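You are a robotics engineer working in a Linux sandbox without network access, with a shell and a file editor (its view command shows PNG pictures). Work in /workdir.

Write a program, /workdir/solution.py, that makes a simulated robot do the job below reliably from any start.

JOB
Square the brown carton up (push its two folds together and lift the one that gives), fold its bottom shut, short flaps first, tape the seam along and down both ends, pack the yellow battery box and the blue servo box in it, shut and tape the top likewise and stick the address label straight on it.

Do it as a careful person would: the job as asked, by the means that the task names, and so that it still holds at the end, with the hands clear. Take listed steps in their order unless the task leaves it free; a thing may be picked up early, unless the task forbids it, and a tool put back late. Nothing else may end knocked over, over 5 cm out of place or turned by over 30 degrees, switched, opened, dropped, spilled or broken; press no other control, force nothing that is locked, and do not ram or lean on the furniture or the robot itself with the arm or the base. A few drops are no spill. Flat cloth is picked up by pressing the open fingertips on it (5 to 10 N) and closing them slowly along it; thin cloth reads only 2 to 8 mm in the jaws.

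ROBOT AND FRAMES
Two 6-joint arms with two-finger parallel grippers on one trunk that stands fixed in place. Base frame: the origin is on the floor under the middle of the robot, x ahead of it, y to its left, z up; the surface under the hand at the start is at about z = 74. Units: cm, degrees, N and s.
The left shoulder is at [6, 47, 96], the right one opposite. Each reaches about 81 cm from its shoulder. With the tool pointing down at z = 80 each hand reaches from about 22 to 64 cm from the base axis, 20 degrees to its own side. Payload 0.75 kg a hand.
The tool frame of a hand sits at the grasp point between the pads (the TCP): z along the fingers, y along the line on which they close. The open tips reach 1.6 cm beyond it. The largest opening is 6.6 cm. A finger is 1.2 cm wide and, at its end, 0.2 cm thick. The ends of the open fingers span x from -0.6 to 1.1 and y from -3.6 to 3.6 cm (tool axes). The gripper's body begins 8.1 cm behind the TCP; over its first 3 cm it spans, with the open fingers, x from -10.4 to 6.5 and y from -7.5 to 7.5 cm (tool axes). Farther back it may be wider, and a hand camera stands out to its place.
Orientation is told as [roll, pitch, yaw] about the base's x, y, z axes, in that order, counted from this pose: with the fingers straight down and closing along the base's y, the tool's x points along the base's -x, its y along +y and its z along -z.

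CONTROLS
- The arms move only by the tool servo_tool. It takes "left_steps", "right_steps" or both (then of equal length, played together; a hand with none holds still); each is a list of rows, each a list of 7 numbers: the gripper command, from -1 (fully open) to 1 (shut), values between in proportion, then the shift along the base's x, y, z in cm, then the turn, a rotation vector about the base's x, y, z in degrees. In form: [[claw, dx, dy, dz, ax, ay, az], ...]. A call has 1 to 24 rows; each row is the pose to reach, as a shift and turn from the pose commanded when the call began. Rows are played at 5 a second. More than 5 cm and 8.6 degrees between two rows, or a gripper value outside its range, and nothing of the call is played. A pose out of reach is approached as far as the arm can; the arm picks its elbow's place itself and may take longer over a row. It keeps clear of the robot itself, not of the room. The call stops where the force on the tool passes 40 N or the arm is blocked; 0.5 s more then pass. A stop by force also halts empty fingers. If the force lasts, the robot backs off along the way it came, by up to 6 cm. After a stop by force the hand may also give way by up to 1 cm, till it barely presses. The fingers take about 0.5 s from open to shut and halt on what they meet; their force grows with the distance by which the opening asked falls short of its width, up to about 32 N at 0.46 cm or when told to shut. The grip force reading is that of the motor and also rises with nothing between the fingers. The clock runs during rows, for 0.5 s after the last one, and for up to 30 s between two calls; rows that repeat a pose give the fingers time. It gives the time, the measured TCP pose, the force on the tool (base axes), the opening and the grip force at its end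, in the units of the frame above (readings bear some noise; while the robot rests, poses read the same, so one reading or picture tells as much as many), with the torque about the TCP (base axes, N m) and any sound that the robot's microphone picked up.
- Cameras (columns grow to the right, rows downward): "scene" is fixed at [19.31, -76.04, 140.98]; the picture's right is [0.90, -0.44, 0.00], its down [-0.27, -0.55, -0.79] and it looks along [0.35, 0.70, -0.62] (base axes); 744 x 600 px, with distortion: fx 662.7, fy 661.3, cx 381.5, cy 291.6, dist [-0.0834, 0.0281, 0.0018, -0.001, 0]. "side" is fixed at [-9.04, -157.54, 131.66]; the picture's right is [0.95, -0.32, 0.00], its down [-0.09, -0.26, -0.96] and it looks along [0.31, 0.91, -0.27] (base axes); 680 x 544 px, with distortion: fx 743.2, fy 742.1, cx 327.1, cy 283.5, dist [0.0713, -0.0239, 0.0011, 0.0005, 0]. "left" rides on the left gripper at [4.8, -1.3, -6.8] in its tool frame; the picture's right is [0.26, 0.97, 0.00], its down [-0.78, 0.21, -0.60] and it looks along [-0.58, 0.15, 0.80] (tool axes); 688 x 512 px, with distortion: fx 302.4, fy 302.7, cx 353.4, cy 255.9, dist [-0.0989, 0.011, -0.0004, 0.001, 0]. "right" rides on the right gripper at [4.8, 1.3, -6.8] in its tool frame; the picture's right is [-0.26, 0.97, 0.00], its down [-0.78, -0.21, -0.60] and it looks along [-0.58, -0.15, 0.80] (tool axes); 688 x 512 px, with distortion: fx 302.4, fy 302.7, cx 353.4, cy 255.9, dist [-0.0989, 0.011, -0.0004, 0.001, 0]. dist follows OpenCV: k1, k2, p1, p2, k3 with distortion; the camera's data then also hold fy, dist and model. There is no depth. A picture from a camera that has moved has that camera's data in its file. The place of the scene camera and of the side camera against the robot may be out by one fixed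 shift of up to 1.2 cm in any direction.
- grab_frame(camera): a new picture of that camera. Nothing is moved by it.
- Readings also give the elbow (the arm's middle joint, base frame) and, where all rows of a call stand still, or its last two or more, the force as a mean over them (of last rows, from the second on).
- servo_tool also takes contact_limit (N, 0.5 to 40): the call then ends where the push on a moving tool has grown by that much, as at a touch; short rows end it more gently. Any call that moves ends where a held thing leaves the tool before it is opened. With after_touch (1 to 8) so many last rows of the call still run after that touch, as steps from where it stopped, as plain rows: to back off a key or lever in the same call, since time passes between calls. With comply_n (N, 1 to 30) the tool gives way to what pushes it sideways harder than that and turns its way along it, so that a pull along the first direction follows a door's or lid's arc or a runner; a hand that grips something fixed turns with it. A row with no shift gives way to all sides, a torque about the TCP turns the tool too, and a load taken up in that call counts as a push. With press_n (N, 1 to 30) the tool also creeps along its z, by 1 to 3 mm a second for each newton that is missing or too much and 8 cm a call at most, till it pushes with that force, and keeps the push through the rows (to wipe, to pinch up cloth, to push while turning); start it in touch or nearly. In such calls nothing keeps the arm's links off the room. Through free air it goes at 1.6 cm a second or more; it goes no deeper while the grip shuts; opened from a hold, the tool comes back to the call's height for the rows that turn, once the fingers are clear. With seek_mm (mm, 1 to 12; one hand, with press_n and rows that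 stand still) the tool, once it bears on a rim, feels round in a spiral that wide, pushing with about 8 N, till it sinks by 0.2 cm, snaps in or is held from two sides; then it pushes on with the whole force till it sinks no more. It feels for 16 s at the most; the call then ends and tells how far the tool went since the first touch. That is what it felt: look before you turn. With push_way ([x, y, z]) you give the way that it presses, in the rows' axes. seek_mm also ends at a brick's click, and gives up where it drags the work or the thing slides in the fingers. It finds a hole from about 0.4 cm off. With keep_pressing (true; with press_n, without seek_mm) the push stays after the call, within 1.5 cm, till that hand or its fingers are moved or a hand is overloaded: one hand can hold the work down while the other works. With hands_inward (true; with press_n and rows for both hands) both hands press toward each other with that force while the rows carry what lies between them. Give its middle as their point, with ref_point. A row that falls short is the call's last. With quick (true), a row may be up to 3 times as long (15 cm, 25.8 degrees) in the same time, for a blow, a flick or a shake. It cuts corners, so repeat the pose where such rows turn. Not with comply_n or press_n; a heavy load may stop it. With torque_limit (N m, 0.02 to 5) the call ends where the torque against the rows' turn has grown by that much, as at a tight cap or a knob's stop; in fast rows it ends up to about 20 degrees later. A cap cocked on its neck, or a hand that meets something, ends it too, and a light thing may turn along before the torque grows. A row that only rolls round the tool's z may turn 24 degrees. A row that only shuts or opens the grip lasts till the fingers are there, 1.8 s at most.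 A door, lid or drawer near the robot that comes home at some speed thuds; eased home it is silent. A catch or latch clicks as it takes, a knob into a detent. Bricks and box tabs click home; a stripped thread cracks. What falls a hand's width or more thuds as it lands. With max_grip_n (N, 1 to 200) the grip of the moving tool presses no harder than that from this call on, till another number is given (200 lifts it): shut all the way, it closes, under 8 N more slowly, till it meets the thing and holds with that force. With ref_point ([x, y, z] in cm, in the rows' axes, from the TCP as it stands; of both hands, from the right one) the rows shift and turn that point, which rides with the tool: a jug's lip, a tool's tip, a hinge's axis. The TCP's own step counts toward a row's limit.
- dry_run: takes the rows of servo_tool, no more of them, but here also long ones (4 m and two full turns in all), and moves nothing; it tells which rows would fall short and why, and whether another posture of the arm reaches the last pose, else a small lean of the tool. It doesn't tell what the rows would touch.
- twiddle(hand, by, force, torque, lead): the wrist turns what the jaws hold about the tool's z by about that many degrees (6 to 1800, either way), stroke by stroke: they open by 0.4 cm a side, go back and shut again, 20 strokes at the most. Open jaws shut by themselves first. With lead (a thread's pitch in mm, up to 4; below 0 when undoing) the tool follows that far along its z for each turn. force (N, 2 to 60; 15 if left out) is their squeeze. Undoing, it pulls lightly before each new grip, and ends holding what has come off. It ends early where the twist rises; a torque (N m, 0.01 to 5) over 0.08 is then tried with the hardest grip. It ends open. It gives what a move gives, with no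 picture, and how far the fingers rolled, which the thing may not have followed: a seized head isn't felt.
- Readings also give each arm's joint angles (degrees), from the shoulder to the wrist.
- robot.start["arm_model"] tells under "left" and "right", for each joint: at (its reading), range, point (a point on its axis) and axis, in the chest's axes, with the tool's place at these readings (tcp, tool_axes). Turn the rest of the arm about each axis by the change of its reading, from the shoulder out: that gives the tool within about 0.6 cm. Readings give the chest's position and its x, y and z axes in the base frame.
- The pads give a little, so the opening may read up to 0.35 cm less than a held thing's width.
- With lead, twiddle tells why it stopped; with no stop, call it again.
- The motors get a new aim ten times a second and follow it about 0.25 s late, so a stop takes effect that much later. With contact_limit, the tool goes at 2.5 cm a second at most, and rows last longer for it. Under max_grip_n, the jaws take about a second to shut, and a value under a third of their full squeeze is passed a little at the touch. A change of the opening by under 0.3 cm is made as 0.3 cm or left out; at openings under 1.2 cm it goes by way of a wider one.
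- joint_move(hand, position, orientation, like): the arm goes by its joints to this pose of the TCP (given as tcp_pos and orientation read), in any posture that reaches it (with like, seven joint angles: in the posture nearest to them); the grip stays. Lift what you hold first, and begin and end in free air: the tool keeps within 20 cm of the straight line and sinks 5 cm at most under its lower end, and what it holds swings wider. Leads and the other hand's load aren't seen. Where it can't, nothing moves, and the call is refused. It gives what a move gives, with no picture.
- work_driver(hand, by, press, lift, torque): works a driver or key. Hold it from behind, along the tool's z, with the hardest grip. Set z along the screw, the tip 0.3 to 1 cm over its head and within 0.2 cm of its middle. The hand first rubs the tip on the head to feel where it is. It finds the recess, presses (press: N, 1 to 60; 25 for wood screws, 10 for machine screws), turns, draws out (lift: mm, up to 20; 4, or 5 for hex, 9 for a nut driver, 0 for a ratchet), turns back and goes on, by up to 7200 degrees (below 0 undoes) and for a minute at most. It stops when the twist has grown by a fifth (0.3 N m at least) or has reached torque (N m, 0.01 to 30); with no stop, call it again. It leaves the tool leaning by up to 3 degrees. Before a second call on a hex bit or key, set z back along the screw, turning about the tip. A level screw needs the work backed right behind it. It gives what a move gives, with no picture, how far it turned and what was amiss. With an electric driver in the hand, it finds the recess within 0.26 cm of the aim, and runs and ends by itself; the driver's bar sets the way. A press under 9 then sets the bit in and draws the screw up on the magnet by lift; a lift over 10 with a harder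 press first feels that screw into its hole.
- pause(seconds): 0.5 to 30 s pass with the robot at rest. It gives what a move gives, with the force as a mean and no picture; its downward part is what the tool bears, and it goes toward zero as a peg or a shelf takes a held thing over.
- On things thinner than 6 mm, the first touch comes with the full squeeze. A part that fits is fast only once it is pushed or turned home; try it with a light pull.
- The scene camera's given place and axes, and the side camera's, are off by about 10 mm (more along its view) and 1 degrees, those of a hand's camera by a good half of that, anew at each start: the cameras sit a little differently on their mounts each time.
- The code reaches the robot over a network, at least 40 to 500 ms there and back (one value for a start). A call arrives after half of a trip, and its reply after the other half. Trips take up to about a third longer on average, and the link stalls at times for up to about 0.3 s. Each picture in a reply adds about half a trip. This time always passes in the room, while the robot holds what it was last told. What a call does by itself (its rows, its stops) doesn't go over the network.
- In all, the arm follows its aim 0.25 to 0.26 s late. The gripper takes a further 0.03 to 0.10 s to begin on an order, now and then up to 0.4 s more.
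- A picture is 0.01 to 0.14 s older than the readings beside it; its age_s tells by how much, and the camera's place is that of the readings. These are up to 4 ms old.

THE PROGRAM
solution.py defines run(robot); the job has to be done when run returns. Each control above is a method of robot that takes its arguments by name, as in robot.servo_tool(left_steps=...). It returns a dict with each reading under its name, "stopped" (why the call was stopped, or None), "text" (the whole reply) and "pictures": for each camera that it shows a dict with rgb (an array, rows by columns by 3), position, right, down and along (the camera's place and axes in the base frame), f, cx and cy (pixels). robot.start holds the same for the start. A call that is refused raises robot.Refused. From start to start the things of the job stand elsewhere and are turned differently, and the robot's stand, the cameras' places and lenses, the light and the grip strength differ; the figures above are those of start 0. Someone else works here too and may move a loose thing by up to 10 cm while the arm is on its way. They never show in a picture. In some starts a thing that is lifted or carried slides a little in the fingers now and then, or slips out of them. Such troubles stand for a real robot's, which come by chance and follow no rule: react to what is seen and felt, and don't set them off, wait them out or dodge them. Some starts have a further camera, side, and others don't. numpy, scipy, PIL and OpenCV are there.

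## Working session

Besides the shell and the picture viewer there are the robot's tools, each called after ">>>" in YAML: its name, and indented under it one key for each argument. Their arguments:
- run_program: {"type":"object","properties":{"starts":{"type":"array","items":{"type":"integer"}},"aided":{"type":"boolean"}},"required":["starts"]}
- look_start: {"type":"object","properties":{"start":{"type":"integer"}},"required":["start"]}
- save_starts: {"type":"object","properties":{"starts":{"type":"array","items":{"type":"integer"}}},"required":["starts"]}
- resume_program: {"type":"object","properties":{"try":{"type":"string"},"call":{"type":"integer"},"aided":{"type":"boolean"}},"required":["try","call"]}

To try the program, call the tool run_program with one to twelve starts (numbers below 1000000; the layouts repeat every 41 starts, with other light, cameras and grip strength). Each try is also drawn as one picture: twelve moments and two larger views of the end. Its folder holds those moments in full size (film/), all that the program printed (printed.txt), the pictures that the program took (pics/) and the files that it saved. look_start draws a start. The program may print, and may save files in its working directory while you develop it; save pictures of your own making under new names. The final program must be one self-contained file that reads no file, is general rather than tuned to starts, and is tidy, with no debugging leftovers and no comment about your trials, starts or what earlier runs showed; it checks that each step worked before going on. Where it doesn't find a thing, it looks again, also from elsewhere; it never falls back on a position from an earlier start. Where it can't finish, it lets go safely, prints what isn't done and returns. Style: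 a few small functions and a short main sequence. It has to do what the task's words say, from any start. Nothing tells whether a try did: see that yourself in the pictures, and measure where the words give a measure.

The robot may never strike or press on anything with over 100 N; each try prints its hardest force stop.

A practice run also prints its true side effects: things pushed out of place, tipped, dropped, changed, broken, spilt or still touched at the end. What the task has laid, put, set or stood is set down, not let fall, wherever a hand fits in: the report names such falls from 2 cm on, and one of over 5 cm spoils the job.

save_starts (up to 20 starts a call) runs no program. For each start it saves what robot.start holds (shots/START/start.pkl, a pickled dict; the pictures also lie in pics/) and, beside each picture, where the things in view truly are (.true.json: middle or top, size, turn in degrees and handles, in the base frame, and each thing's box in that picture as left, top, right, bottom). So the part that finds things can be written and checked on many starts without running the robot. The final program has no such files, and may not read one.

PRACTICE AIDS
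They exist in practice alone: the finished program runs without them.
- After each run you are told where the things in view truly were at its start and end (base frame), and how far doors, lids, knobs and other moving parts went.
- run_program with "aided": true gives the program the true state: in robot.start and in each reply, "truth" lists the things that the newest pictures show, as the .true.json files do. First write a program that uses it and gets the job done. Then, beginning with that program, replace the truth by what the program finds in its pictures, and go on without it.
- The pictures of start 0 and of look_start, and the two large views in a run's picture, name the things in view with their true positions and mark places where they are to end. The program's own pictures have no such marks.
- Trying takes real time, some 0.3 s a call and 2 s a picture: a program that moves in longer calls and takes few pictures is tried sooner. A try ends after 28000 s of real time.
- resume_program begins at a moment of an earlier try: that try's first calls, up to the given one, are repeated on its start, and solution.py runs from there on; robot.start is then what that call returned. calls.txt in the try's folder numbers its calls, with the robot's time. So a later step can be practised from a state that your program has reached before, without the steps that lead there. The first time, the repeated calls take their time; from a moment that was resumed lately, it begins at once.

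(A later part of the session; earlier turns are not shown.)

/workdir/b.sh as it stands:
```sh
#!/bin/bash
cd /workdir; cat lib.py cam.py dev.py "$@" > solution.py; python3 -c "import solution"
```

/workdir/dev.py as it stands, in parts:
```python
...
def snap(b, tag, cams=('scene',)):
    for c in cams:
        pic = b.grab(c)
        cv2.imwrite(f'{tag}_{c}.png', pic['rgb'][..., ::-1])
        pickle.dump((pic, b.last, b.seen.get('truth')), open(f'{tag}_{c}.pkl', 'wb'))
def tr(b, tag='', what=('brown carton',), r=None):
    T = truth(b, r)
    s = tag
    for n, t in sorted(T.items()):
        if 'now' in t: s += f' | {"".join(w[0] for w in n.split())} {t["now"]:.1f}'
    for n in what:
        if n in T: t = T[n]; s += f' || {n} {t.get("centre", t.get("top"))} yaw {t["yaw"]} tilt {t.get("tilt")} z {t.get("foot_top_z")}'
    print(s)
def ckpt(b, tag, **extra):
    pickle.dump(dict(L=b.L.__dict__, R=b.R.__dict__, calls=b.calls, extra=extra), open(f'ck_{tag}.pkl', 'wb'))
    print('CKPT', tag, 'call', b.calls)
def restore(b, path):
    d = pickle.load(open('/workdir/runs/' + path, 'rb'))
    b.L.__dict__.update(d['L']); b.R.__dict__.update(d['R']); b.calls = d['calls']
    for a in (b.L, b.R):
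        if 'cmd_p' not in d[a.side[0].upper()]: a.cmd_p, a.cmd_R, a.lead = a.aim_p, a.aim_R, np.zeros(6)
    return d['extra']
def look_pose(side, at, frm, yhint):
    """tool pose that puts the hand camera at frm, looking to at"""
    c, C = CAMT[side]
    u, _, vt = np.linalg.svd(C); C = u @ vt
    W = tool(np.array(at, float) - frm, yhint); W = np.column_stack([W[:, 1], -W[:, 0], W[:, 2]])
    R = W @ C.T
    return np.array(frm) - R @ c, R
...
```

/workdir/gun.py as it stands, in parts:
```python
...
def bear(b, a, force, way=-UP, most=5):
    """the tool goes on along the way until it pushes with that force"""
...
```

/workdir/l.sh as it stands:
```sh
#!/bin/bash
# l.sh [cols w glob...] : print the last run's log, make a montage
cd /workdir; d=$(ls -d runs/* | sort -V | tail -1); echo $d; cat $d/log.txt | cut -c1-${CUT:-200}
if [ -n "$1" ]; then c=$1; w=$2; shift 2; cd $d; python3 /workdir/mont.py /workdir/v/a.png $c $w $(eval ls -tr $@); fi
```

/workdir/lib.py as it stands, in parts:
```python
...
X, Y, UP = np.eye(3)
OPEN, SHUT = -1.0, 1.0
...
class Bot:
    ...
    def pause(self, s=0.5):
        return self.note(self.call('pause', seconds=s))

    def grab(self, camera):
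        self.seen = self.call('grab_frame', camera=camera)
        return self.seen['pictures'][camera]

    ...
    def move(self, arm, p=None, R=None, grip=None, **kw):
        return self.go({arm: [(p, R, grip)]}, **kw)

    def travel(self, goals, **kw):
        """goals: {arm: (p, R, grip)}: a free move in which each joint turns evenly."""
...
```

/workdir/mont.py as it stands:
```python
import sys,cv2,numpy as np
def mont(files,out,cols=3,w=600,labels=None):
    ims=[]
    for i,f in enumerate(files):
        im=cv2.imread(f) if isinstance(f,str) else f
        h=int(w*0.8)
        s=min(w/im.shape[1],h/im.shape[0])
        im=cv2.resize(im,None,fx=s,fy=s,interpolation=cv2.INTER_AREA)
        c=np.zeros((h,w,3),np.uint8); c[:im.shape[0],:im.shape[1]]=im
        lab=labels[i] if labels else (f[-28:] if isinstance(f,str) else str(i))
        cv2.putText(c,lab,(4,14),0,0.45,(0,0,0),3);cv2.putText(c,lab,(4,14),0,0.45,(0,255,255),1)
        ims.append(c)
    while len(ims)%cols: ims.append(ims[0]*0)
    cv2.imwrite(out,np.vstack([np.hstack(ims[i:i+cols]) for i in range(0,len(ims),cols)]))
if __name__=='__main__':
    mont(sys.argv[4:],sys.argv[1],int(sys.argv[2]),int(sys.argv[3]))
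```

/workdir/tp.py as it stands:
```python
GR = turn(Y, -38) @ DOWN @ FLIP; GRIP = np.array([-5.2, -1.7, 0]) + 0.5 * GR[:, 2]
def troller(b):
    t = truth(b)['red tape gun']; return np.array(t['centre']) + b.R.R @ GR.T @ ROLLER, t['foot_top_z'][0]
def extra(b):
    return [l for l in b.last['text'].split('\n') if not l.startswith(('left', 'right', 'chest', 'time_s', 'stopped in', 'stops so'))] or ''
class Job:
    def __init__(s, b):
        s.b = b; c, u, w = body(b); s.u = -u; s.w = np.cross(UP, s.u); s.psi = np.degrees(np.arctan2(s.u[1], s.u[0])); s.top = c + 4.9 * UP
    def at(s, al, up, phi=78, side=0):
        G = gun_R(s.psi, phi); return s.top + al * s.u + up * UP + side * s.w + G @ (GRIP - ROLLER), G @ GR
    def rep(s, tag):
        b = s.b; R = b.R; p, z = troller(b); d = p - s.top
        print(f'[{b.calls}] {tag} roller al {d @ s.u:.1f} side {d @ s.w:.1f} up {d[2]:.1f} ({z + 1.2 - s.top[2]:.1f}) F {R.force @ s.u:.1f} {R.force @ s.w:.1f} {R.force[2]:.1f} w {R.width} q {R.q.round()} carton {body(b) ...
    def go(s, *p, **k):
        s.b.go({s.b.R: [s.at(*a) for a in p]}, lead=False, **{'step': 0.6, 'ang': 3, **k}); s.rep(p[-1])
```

View /workdir/v/a.png

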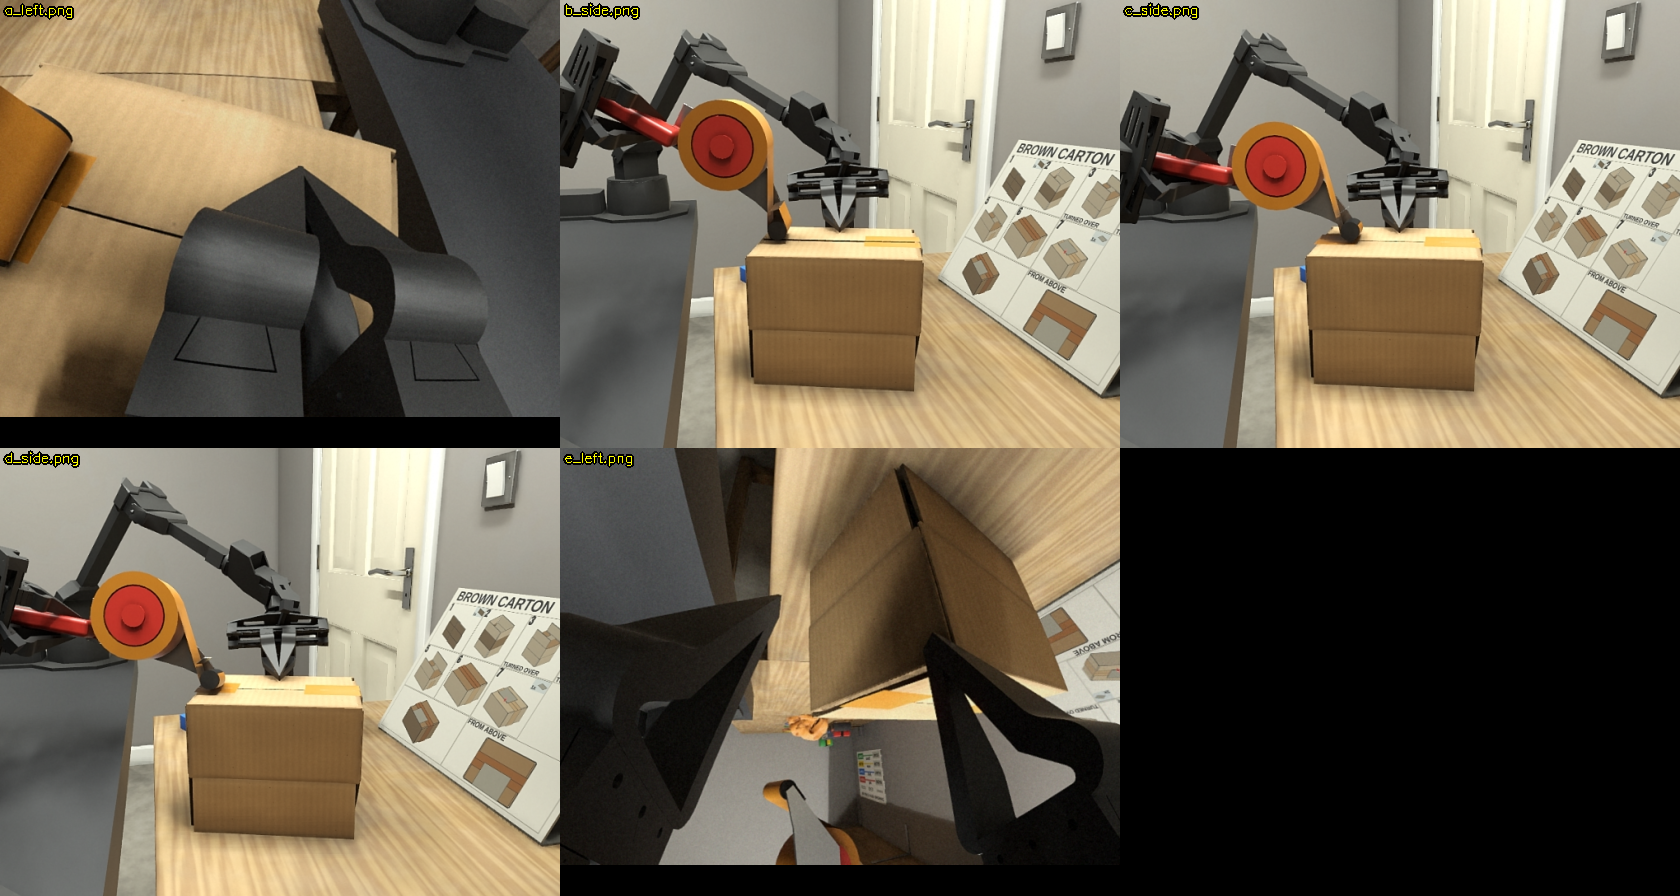

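```bash
cd /workdir
cat > e.py <<'E'
def run(robot):
    b = Bot(robot); L, R = b.L, b.R
    restore(b, '062_start13/ck_a.pkl'); b.grab('side'); b.pause()
    j = Job(b)
    j.go((14.5, 2), (14.5, -3.5), step=1.5)
    j.go((10, -3.5)); j.go((10, 4), (8, 4)); j.go((7, 1.5)); j.go((1, 0.7, 70))
    z = L.p[2]; p = L.aim_p.copy(); p[2] = z + 2; b.move(L, p, step=0.7)
    p = j.top + 0 * j.u + 5.3 * j.w - L.aim_R @ [-0.6, 0, 1.6]; p[2] = z + 2; b.move(L, p); bear(b, L, 18); tr(b, 'L aside')
    j.go((-4, 0, 55), step=1); j.go((-9, 0, 46), step=1); ckpt(b, 'a')
    j.go((-12, 0, 46)); j.go((-15, 0, 46)); snap(b, 'a', ['side']); j.go((-15, -5.5, 46))
    for al in (-13, -12, -11, -10):
        j.go((al, -5.5, 46))
    snap(b, 'c', ['side']); j.go((-10, -7, 46)); ckpt(b, 'b')
    j.go((-15, -6.5, 46)); snap(b, 'd', ['side'])
    j.go((-18, 0, 50)); j.go((-18, 6, 60))
    b.move(L, L.aim_p + 9 * UP + 8 * j.w, free=True)
    c = j.top - 4.9 * UP; at_ = c - 10 * j.u + 2 * UP; frm = c - 22 * j.u + 10 * j.w + 8 * UP
    j.go((-5, 8, 78, -20), step=2.5)
    p, Rm = look_pose('left', at_, frm, np.cross(UP, at_ - frm)); b.travel({L: (p + 6 * UP, Rm, OPEN)}); b.move(L, p); snap(b, 'e', ['left', 'side'])
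E
./b.sh gun.py tp.py e.py
```

```text
(no output)
```

>>> resume_program:
  try: "062_start13"
  call: 245
  aided: true

```text
start 13: the program ran to its end; ended at 611 s after 40 calls; force stops 0; side effects: parcel gun is still touched; picture: runs/064_start13/film.png
truly, at the start (base frame, cm): brown carton middle [37.1, 2.3, 74.2], turned -90.0 degrees; yellow battery box middle [39.3, 23.6, 75.7], turned -106.0 degrees; brown carton inside top [33.2, 2.3, 81.3], turned -90.0 degrees; blue servo box middle [30.3, 22.1, 75.4], turned 24.0 degrees; address label middle [51.9, 19.0, 81.5], turned -102.0 degrees; brown carton back bottom flap middle [29.0, -11.7, 75.1], turned to 0.0 degrees (shut 90.0, open 0.0); brown carton back wall middle [37.1, -11.7, 75.1], turned to 178.0 degrees (shut 90.0, open 0.0); brown carton right bottom flap middle [29.4, -14.7, 74.4], turned to -0.0 degrees (shut 90.0, open 0.0); brown carton front bottom flap middle [29.0, 2.3, 74.2], turned to 0.0 degrees (shut 90.0, open 0.0); brown carton left bottom flap middle [29.4, 5.3, 74.8], turned to 0.0 degrees (shut 90.0, open 0.0); brown carton right wall middle [37.2, -14.8, 74.4], turned to 2.0 degrees (shut 90.0, open 0.0); brown carton left wall middle [37.1, 5.3, 74.8], turned to 2.0 degrees (shut 90.0, open 0.0); brown carton back top flap middle [45.3, -11.7, 75.1], turned to 0.0 degrees (shut 90.0, open 0.0); brown carton right top flap middle [44.9, -14.7, 74.4], turned to -0.0 degrees (shut 90.0, open 0.0); brown carton front top flap middle [45.3, 2.3, 74.2], turned to 0.0 degrees (shut 90.0, open 0.0); brown carton left top flap middle [44.9, 5.3, 74.8], turned to 0.0 degrees (shut 90.0, open 0.0)
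truly, at the end (base frame, cm): brown carton middle [40.2, -5.2, 85.6], turned 161.0 degrees; yellow battery box middle [39.3, 23.6, 75.7], turned -106.0 degrees; brown carton inside top [37.9, -12.0, 89.6], turned 161.0 degrees; blue servo box middle [30.3, 22.1, 75.4], turned 24.0 degrees; address label middle [51.9, 19.0, 81.5], turned -102.0 degrees; red tape gun middle [28.3, -30.2, 112.4], turned -12.0 degrees; brown carton right wall middle [27.9, -8.7, 85.6], turned to 87.2 degrees (shut 90.0, open 0.0); brown carton right bottom flap middle [31.2, -9.9, 89.3], turned to 98.4 degrees (shut 90.0, open 0.0); brown carton right top flap middle [28.0, -8.7, 77.9], turned to 1.1 degrees (shut 90.0, open 0.0); brown carton front bottom flap middle [39.1, -8.6, 90.2], turned to 90.4 degrees (shut 90.0, open 0.0); brown carton back bottom flap middle [36.1, -15.2, 90.2], turned to 90.6 degrees (shut 90.0, open 0.0); brown carton back wall middle [35.0, -18.6, 85.6], turned to 92.8 degrees (shut 90.0, open 0.0); brown carton front top flap middle [40.2, -5.2, 77.5], turned to 0.2 degrees (shut 90.0, open 0.0); brown carton left bottom flap middle [43.9, -13.9, 89.6], turned to 94.1 degrees (shut 90.0, open 0.0); brown carton back top flap middle [34.9, -18.8, 77.5], turned to -2.3 degrees (shut 90.0, open 0.0); brown carton left wall middle [47.2, -15.2, 85.6], turned to 87.2 degrees (shut 90.0, open 0.0)
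truly, parts that move: brown carton back bottom flap turns from 90 (shut) to 0 (open) degrees: 0 at the start, 0 to 90.7 on the way, 90.6 at the end; brown carton back wall turns from 90 (shut) to 0 (open) degrees: 178 at the start, 92.8 to 178 on the way, 92.8 at the end; brown carton right bottom flap turns from 90 (shut) to 0 (open) degrees: -0 at the start, -0 to 100.6 on the way, 98.4 at the end; brown carton front bottom flap turns from 90 (shut) to 0 (open) degrees: 0 at the start, 0 to 90.4 on the way, 90.4 at the end; brown carton left bottom flap turns from 90 (shut) to 0 (open) degrees: 0 at the start, 0 to 94.1 on the way, 94.1 at the end; brown carton right wall turns from 90 (shut) to 0 (open) degrees: 2 at the start, 2 to 87.2 on the way, 87.2 at the end; brown carton left wall turns from 90 (shut) to 0 (open) degrees: 2 at the start, 2 to 87.2 on the way, 87.2 at the end; brown carton back top flap turns from 90 (shut) to 0 (open) degrees: 0 at the start, -2.7 to 0 on the way, -2.3 at the end
```

```bash
cd /workdir; CUT=220 ./l.sh 3 560 '[abcde]*_*.png'
```

```text
runs/064_start13
[248] (14.5, -3.5) roller al 14.5 side 0.1 up -4.6 (-4.8) F 1.8 0.3 0.1 w 2.16 q [ 25.  10.  91.  46.  41. -78.] carton [ 37.55 -12.    85.6 ] 
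[249] (10, -3.5) roller al 11.9 side -0.7 up -6.3 (-6.5) F 13.6 6.9 -4.1 w 2.18 q [ 29.   7.  98.  44.  36. -77.] carton [ 37.55 -12.    85.65] 
[250] (8, 4) roller al 8.4 side 0.4 up 1.3 (1.1) F 7.3 7.3 1.2 w 2.16 q [ 32.   3.  88.  33.  46. -59.] carton [ 37.55 -11.95  85.6 ] ['heard: rip, rip']
[251] (7, 1.5) roller al 8.0 side 0.6 up 1.0 (0.7) F 5.8 4.4 8.9 w 2.16 q [ 33.  -0.  94.  35.  41. -62.] carton [ 37.6 -11.9  85.6] ['heard: rip']
[252] (1, 0.7, 70) roller al 2.8 side 0.8 up 1.1 (0.6) F 4.5 5.4 9.9 w 2.16 q [ 49. -10. 107.  12.  27. -43.] carton [ 37.6 -11.9  85.6] ['heard: rip, rip']
L aside | bbf 90.7 | bw 92.8 | fbf 90.0 | ftf 0.6 | lbf 94.1 | ltf 8.1 | lw 87.2 | rbf 100.6 | rtf 1.1 | rw 87.2 || brown carton [40.2, -5.2, 85.6] yaw 161.0 tilt 90 z [81.1, 90.2]
[263] (-4, 0, 55) roller al -2.7 side 0.7 up 0.9 (0.5) F 1.4 2.0 2.5 w 2.21 q [ 74. -13. 117. -55.  28.  21.] carton [ 37.55 -11.9   85.6 ] ['heard: rip, rip']
[264] (-9, 0, 46) roller al -7.9 side 0.4 up 0.9 (0.4) F 1.4 -1.7 0.6 w 2.18 q [ 92.  -8. 118. -74.  44.  41.] carton [ 37.55 -11.9   85.6 ] 
CKPT a call 264
[265] (-12, 0, 46) roller al -10.6 side 0.2 up 0.8 (0.4) F 3.9 -5.9 -2.4 w 2.18 q [ 97.  -6. 117. -74.  50.  43.] carton [ 37.55 -11.9   85.6 ] ['heard: snap, rip']
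[266] (-15, 0, 46) roller al -14.0 side -0.0 up -0.0 (-0.6) F 4.8 -6.0 -5.1 w 2.16 q [102.  -3. 114. -73.  54.  45.] carton [ 37.55 -11.9   85.6 ] 
[268] (-15, -5.5, 46) roller al -14.2 side 0.1 up -5.1 (-5.7) F -0.3 -0.5 -1.5 w 2.16 q [102.   1. 119. -80.  52.  58.] carton [ 37.55 -11.9   85.6 ] 
[269] (-13, -5.5, 46) roller al -12.5 side -0.1 up -6.1 (-6.7) F -4.2 7.0 -5.7 w 2.16 q [ 99.   1. 122. -82.  49.  59.] carton [ 37.55 -11.9   85.6 ] 
[270] (-12, -5.5, 46) roller al -11.6 side -0.1 up -6.4 (-7.0) F -5.1 7.6 -5.8 w 2.16 q [ 98.   1. 122. -83.  48.  59.] carton [ 37.55 -11.9   85.6 ] 
[271] (-11, -5.5, 46) roller al -11.3 side 0.0 up -6.6 (-7.4) F -8.8 6.9 -4.8 w 2.16 q [ 96.   0. 123. -83.  46.  60.] carton [ 37.55 -11.9   85.6 ] ['heard: snap']
[272] (-10, -5.5, 46) roller al -11.0 side 0.3 up -6.5 (-7.3) F -11.8 7.4 -3.1 w 2.21 q [ 95.  -1. 124. -85.  44.  60.] carton [ 37.55 -11.9   85.6 ] 
[274] (-10, -7, 46) roller al -11.0 side 0.4 up -6.7 (-7.7) F -8.9 2.3 1.0 w 2.24 q [ 95.  -1. 125. -88.  44.  64.] carton [ 37.55 -11.95  85.6 ] 
CKPT b call 274
[275] (-15, -6.5, 46) roller al -14.5 side -0.6 up -6.7 (-7.7) F 5.4 -5.8 -4.9 w 2.24 q [102.   2. 122. -82.  51.  62.] carton [ 37.55 -11.95  85.6 ] 
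[277] (-18, 0, 50) roller al -17.2 side -0.8 up -1.7 (-2.6) F 0.7 0.7 -9.4 w 2.24 q [104.  -0. 111. -69.  55.  45.] carton [ 37.55 -11.95  85.6 ] 
[278] (-18, 6, 60) roller al -17.8 side -0.5 up 3.9 (3.2) F -0.5 1.1 -9.7 w 2.24 q [ 97.  -7. 101. -51.  53.  28.] carton [ 37.55 -11.95  85.6 ] 
[280] (-5, 8, 78, -20) roller al -4.8 side -20.3 up 6.6 (6.6) F 0.8 1.9 -8.6 w 2.18 q [ 20. -42. 116.  35.  66. -60.] carton [ 37.55 -11.95  85.6 ] 
```

View /workdir/v/a.png

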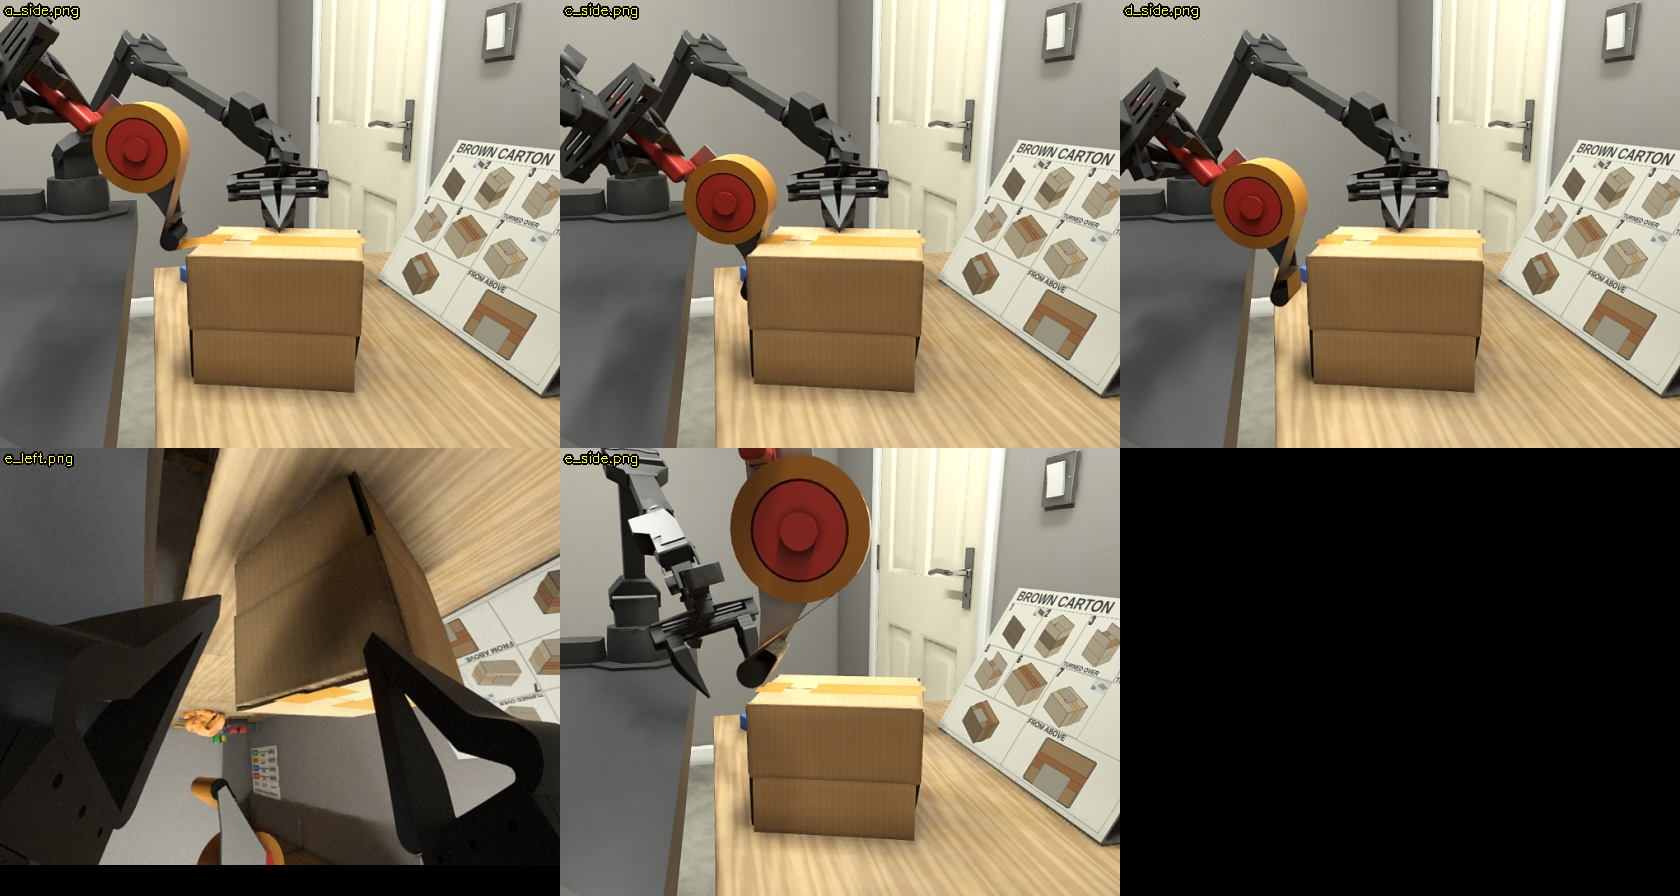

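```bash
cd /workdir
cat > e.py <<'E'
def run(robot):
    b = Bot(robot); L, R = b.L, b.R
    restore(b, '062_start13/ck_a.pkl'); b.grab('side'); b.pause()
    j = Job(b)
    j.go((14.5, 2), (14.5, -3.5), step=1.5)
    j.go((10, -3.5)); j.go((10, 4), (8, 4)); j.go((7, 1.5)); j.go((1, 0.7, 75))
    z = L.p[2]; p = L.aim_p.copy(); p[2] = z + 2; b.move(L, p, step=0.7)
    p = j.top + 0 * j.u + 5.3 * j.w - L.aim_R @ [-0.6, 0, 1.6]; p[2] = z + 2; b.move(L, p); bear(b, L, 18); tr(b, 'L aside')
    for al in (-3, -6, -9, -10.5, -11.5): j.go((al, 0.3, 72), step=1)
    snap(b, 'a', ['left']); ckpt(b, 'a')
    j.go((-12.5, 2, 72)); j.go((-13.5, 2, 60), (-14, 1.5, 45), (-14.5, 1, 28), step=1); snap(b, 'b', ['left', 'side']); ckpt(b, 'b')
    j.go((-14.5, -1, 28))
    for al in (-13, -12, -11, -10, -9):
        j.go((al, -1, 28))
    snap(b, 'c', ['side', 'left'])
    for up in (-3, -5, -7): j.go((-9, up, 28))
    snap(b, 'd', ['side']); ckpt(b, 'c')
    j.go((-15, -6.5, 28))
    j.go((-18, 0, 40)); j.go((-18, 6, 60))
    b.move(L, L.aim_p + 9 * UP + 8 * j.w, free=True)
    c = j.top - 4.9 * UP; at_ = c - 10 * j.u + 2 * UP; frm = c - 22 * j.u + 10 * j.w + 8 * UP
    j.go((-5, 8, 78, -20), step=2.5)
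    p, Rm = look_pose('left', at_, frm, np.cross(UP, at_ - frm)); b.travel({L: (p + 6 * UP, Rm, OPEN)}); b.move(L, p); snap(b, 'e', ['left', 'side'])
E
./b.sh gun.py tp.py e.py
```

```text
(no output)
```

>>> resume_program:
  try: "062_start13"
  call: 245
  aided: true

```text
start 13: the program ran to its end; ended at 623 s after 49 calls; force stops 0; side effects: parcel gun is still touched; picture: runs/065_start13/film.png
truly, at the start (base frame, cm): brown carton middle [37.1, 2.3, 74.2], turned -90.0 degrees; yellow battery box middle [39.3, 23.6, 75.7], turned -106.0 degrees; brown carton inside top [33.2, 2.3, 81.3], turned -90.0 degrees; blue servo box middle [30.3, 22.1, 75.4], turned 24.0 degrees; address label middle [51.9, 19.0, 81.5], turned -102.0 degrees; brown carton back bottom flap middle [29.0, -11.7, 75.1], turned to 0.0 degrees (shut 90.0, open 0.0); brown carton back wall middle [37.1, -11.7, 75.1], turned to 178.0 degrees (shut 90.0, open 0.0); brown carton right bottom flap middle [29.4, -14.7, 74.4], turned to -0.0 degrees (shut 90.0, open 0.0); brown carton front bottom flap middle [29.0, 2.3, 74.2], turned to 0.0 degrees (shut 90.0, open 0.0); brown carton left bottom flap middle [29.4, 5.3, 74.8], turned to 0.0 degrees (shut 90.0, open 0.0); brown carton right wall middle [37.2, -14.8, 74.4], turned to 2.0 degrees (shut 90.0, open 0.0); brown carton left wall middle [37.1, 5.3, 74.8], turned to 2.0 degrees (shut 90.0, open 0.0); brown carton back top flap middle [45.3, -11.7, 75.1], turned to 0.0 degrees (shut 90.0, open 0.0); brown carton right top flap middle [44.9, -14.7, 74.4], turned to -0.0 degrees (shut 90.0, open 0.0); brown carton front top flap middle [45.3, 2.3, 74.2], turned to 0.0 degrees (shut 90.0, open 0.0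); brown carton left top flap middle [44.9, 5.3, 74.8], turned to 0.0 degrees (shut 90.0, open 0.0)
truly, at the end (base frame, cm): brown carton middle [40.2, -5.3, 85.6], turned 161.0 degrees; yellow battery box middle [39.3, 23.6, 75.7], turned -106.0 degrees; brown carton inside top [37.9, -12.1, 89.6], turned 161.0 degrees; blue servo box middle [30.3, 22.1, 75.4], turned 24.0 degrees; address label middle [51.9, 19.0, 81.5], turned -102.0 degrees; red tape gun middle [28.3, -29.8, 112.2], turned 5.0 degrees; brown carton right wall middle [27.9, -8.7, 85.6], turned to 87.2 degrees (shut 90.0, open 0.0); brown carton right bottom flap middle [31.2, -10.0, 89.3], turned to 98.3 degrees (shut 90.0, open 0.0); brown carton right top flap middle [28.0, -8.7, 77.9], turned to 1.1 degrees (shut 90.0, open 0.0); brown carton front bottom flap middle [39.0, -8.7, 90.2], turned to 90.4 degrees (shut 90.0, open 0.0); brown carton back bottom flap middle [36.1, -15.3, 90.2], turned to 90.6 degrees (shut 90.0, open 0.0); brown carton back wall middle [35.0, -18.7, 85.6], turned to 92.8 degrees (shut 90.0, open 0.0); brown carton front top flap middle [40.2, -5.3, 77.5], turned to -0.2 degrees (shut 90.0, open 0.0); brown carton left bottom flap middle [43.9, -14.0, 89.6], turned to 94.1 degrees (shut 90.0, open 0.0); brown carton back top flap middle [34.9, -18.8, 77.5], turned to -1.8 degrees (shut 90.0, open 0.0); brown carton left wall middle [47.2, -15.3, 85.6], turned to 87.2 degrees (shut 90.0, open 0.0)
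truly, parts that move: brown carton back bottom flap turns from 90 (shut) to 0 (open) degrees: 0 at the start, 0 to 90.7 on the way, 90.6 at the end; brown carton back wall turns from 90 (shut) to 0 (open) degrees: 178 at the start, 92.8 to 178 on the way, 92.8 at the end; brown carton right bottom flap turns from 90 (shut) to 0 (open) degrees: -0 at the start, -0 to 102 on the way, 98.3 at the end; brown carton front bottom flap turns from 90 (shut) to 0 (open) degrees: 0 at the start, 0 to 90.5 on the way, 90.4 at the end; brown carton left bottom flap turns from 90 (shut) to 0 (open) degrees: 0 at the start, 0 to 94.1 on the way, 94.1 at the end; brown carton right wall turns from 90 (shut) to 0 (open) degrees: 2 at the start, 2 to 87.2 on the way, 87.2 at the end; brown carton left wall turns from 90 (shut) to 0 (open) degrees: 2 at the start, 2 to 87.2 on the way, 87.2 at the end; brown carton back top flap turns from 90 (shut) to 0 (open) degrees: 0 at the start, -2.2 to 0 on the way, -1.8 at the end
```

```bash
cd /workdir; CUT=220 ./l.sh 4 480 '[abcde]*_*.png'
```

```text
runs/065_start13
[248] (14.5, -3.5) roller al 14.3 side 0.2 up -4.6 (-4.8) F 2.6 0.6 -0.5 w 2.16 q [ 25.  10.  91.  47.  42. -79.] carton [ 37.55 -12.    85.6 ] 
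[249] (10, -3.5) roller al 11.9 side -0.7 up -6.3 (-6.5) F 14.4 7.4 -3.7 w 2.18 q [ 29.   7.  98.  44.  36. -77.] carton [ 37.55 -12.    85.65] 
[250] (8, 4) roller al 8.3 side 0.3 up 1.3 (1.1) F 7.2 7.7 0.9 w 2.16 q [ 32.   3.  88.  33.  46. -59.] carton [ 37.55 -11.95  85.6 ] ['heard: rip, rip']
[251] (7, 1.5) roller al 8.1 side 0.6 up 1.0 (0.7) F 5.2 5.2 9.4 w 2.16 q [ 33.  -0.  94.  35.  41. -62.] carton [ 37.55 -11.95  85.6 ] ['heard: rip']
[252] (1, 0.7, 75) roller al 2.5 side 0.8 up 1.1 (0.6) F 4.8 5.4 10.9 w 2.16 q [ 44.  -8. 104.  22.  31. -50.] carton [ 37.55 -11.95  85.6 ] ['heard: rip, rip']
L aside | bbf 90.7 | bw 92.8 | fbf 90.2 | ftf 0.1 | lbf 94.1 | ltf 8.1 | lw 87.2 | rbf 102.0 | rtf 1.1 | rw 87.2 || brown carton [40.2, -5.2, 85.6] yaw 161.0 tilt 90 z [81.1, 90.2]
[263] (-3, 0.3, 72) roller al -0.4 side 0.7 up 1.0 (0.6) F 4.9 4.1 10.5 w 2.21 q [ 54. -12. 109.   5.  26. -33.] carton [ 37.55 -12.    85.6 ] ['heard: rip']
[264] (-6, 0.3, 72) roller al -4.1 side 0.8 up 1.0 (0.6) F 3.2 5.8 7.3 w 2.26 q [ 60. -13. 111.  -6.  26. -19.] carton [ 37.55 -12.    85.6 ] ['heard: rip']
[265] (-9, 0.3, 72) roller al -7.1 side 0.8 up 1.0 (0.6) F 1.0 6.5 7.6 w 2.26 q [ 66. -14. 111. -18.  27.  -6.] carton [ 37.55 -12.    85.6 ] ['heard: rip']
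[266] (-10.5, 0.3, 72) roller al -8.6 side 0.7 up 1.0 (0.6) F 2.4 5.3 6.9 w 2.26 q [ 69. -14. 112. -22.  28.   0.] carton [ 37.55 -12.    85.6 ] 
[267] (-11.5, 0.3, 72) roller al -9.5 side 0.7 up 1.0 (0.6) F 3.0 5.7 7.8 w 2.26 q [ 72. -14. 112. -26.  29.   4.] carton [ 37.55 -12.    85.6 ] ['heard: rip']
CKPT a call 268
[269] (-12.5, 2, 72) roller al -12.1 side -0.6 up 0.7 (0.3) F 0.9 -5.5 -8.4 w 2.16 q [ 74. -14. 110. -25.  34.   7.] carton [ 37.55 -12.    85.6 ] 
[270] (-14.5, 1, 28) roller al -14.0 side -0.1 up 1.5 (0.9) F 2.1 -2.1 -2.5 w 2.16 q [110.   8. 113. -84.  67.  48.] carton [ 37.55 -12.    85.6 ] 
CKPT b call 272
[273] (-14.5, -1, 28) roller al -14.0 side -0.0 up -0.2 (-0.8) F -0.6 0.5 0.0 w 2.16 q [111.  10. 114. -85.  67.  52.] carton [ 37.55 -12.    85.6 ] 
[274] (-13, -1, 28) roller al -12.3 side -0.2 up -0.9 (-1.5) F -5.5 5.1 -5.3 w 2.16 q [109.  10. 116. -86.  66.  53.] carton [ 37.55 -12.    85.6 ] 
[275] (-12, -1, 28) roller al -11.5 side -0.2 up -1.3 (-1.9) F -7.0 7.3 -6.7 w 2.16 q [108.  10. 117. -87.  65.  53.] carton [ 37.55 -12.    85.6 ] 
[276] (-11, -1, 28) roller al -11.3 side 0.1 up -1.7 (-2.4) F -10.7 6.7 -5.3 w 2.18 q [107.   9. 119. -88.  63.  55.] carton [ 37.55 -12.    85.6 ] ['heard: rip']
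[277] (-10, -1, 28) roller al -10.6 side -0.1 up -2.0 (-3.4) F -10.2 7.9 -6.3 w 2.29 q [105.   8. 120. -89.  62.  55.] carton [ 37.55 -12.    85.6 ] ['heard: rip']
[278] (-9, -1, 28) roller al -9.9 side -0.0 up -2.2 (-4.2) F -10.7 6.3 -6.2 w 2.37 q [104.   7. 121. -90.  61.  56.] carton [ 37.55 -12.    85.6 ] 
[281] (-9, -3, 28) roller al -9.9 side 0.1 up -3.2 (-5.1) F -5.5 1.3 0.2 w 2.37 q [104.   7. 122. -92.  60.  60.] carton [ 37.55 -12.    85.6 ] ['heard: rip']
[282] (-9, -5, 28) roller al -9.8 side 0.2 up -5.3 (-7.2) F -4.6 1.5 0.0 w 2.37 q [104.  10. 124. -95.  61.  65.] carton [ 37.55 -12.    85.6 ] 
[283] (-9, -7, 28) roller al -9.8 side 0.2 up -7.3 (-9.2) F -4.5 1.0 0.2 w 2.37 q [104.  13. 125. -97.  61.  69.] carton [ 37.55 -12.    85.6 ] 
CKPT c call 284
[285] (-15, -6.5, 28) roller al -14.3 side -0.7 up -6.7 (-8.7) F 5.4 -4.8 -2.8 w 2.37 q [111.  17. 118. -89.  67.  63.] carton [ 37.55 -12.    85.6 ] 
[286] (-18, 0, 40) roller al -17.5 side -0.9 up -1.6 (-3.2) F -1.6 -0.6 -9.4 w 2.37 q [110.   6. 110. -76.  63.  48.] carton [ 37.55 -12.    85.6 ] 
[287] (-18, 6, 60) roller al -17.7 side -0.4 up 3.8 (3.0) F -1.3 -0.2 -8.3 w 2.31 q [ 97.  -7. 101. -51.  54.  28.] carton [ 37.55 -12.    85.6 ] ['heard: snap']
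[289] (-5, 8, 78, -20) roller al -5.0 side -20.0 up 6.5 (6.5) F -0.5 2.1 -9.0 w 2.24 q [ 21. -42. 116.  35.  66. -60.] carton [ 37.55 -12.    85.6 ] 
```

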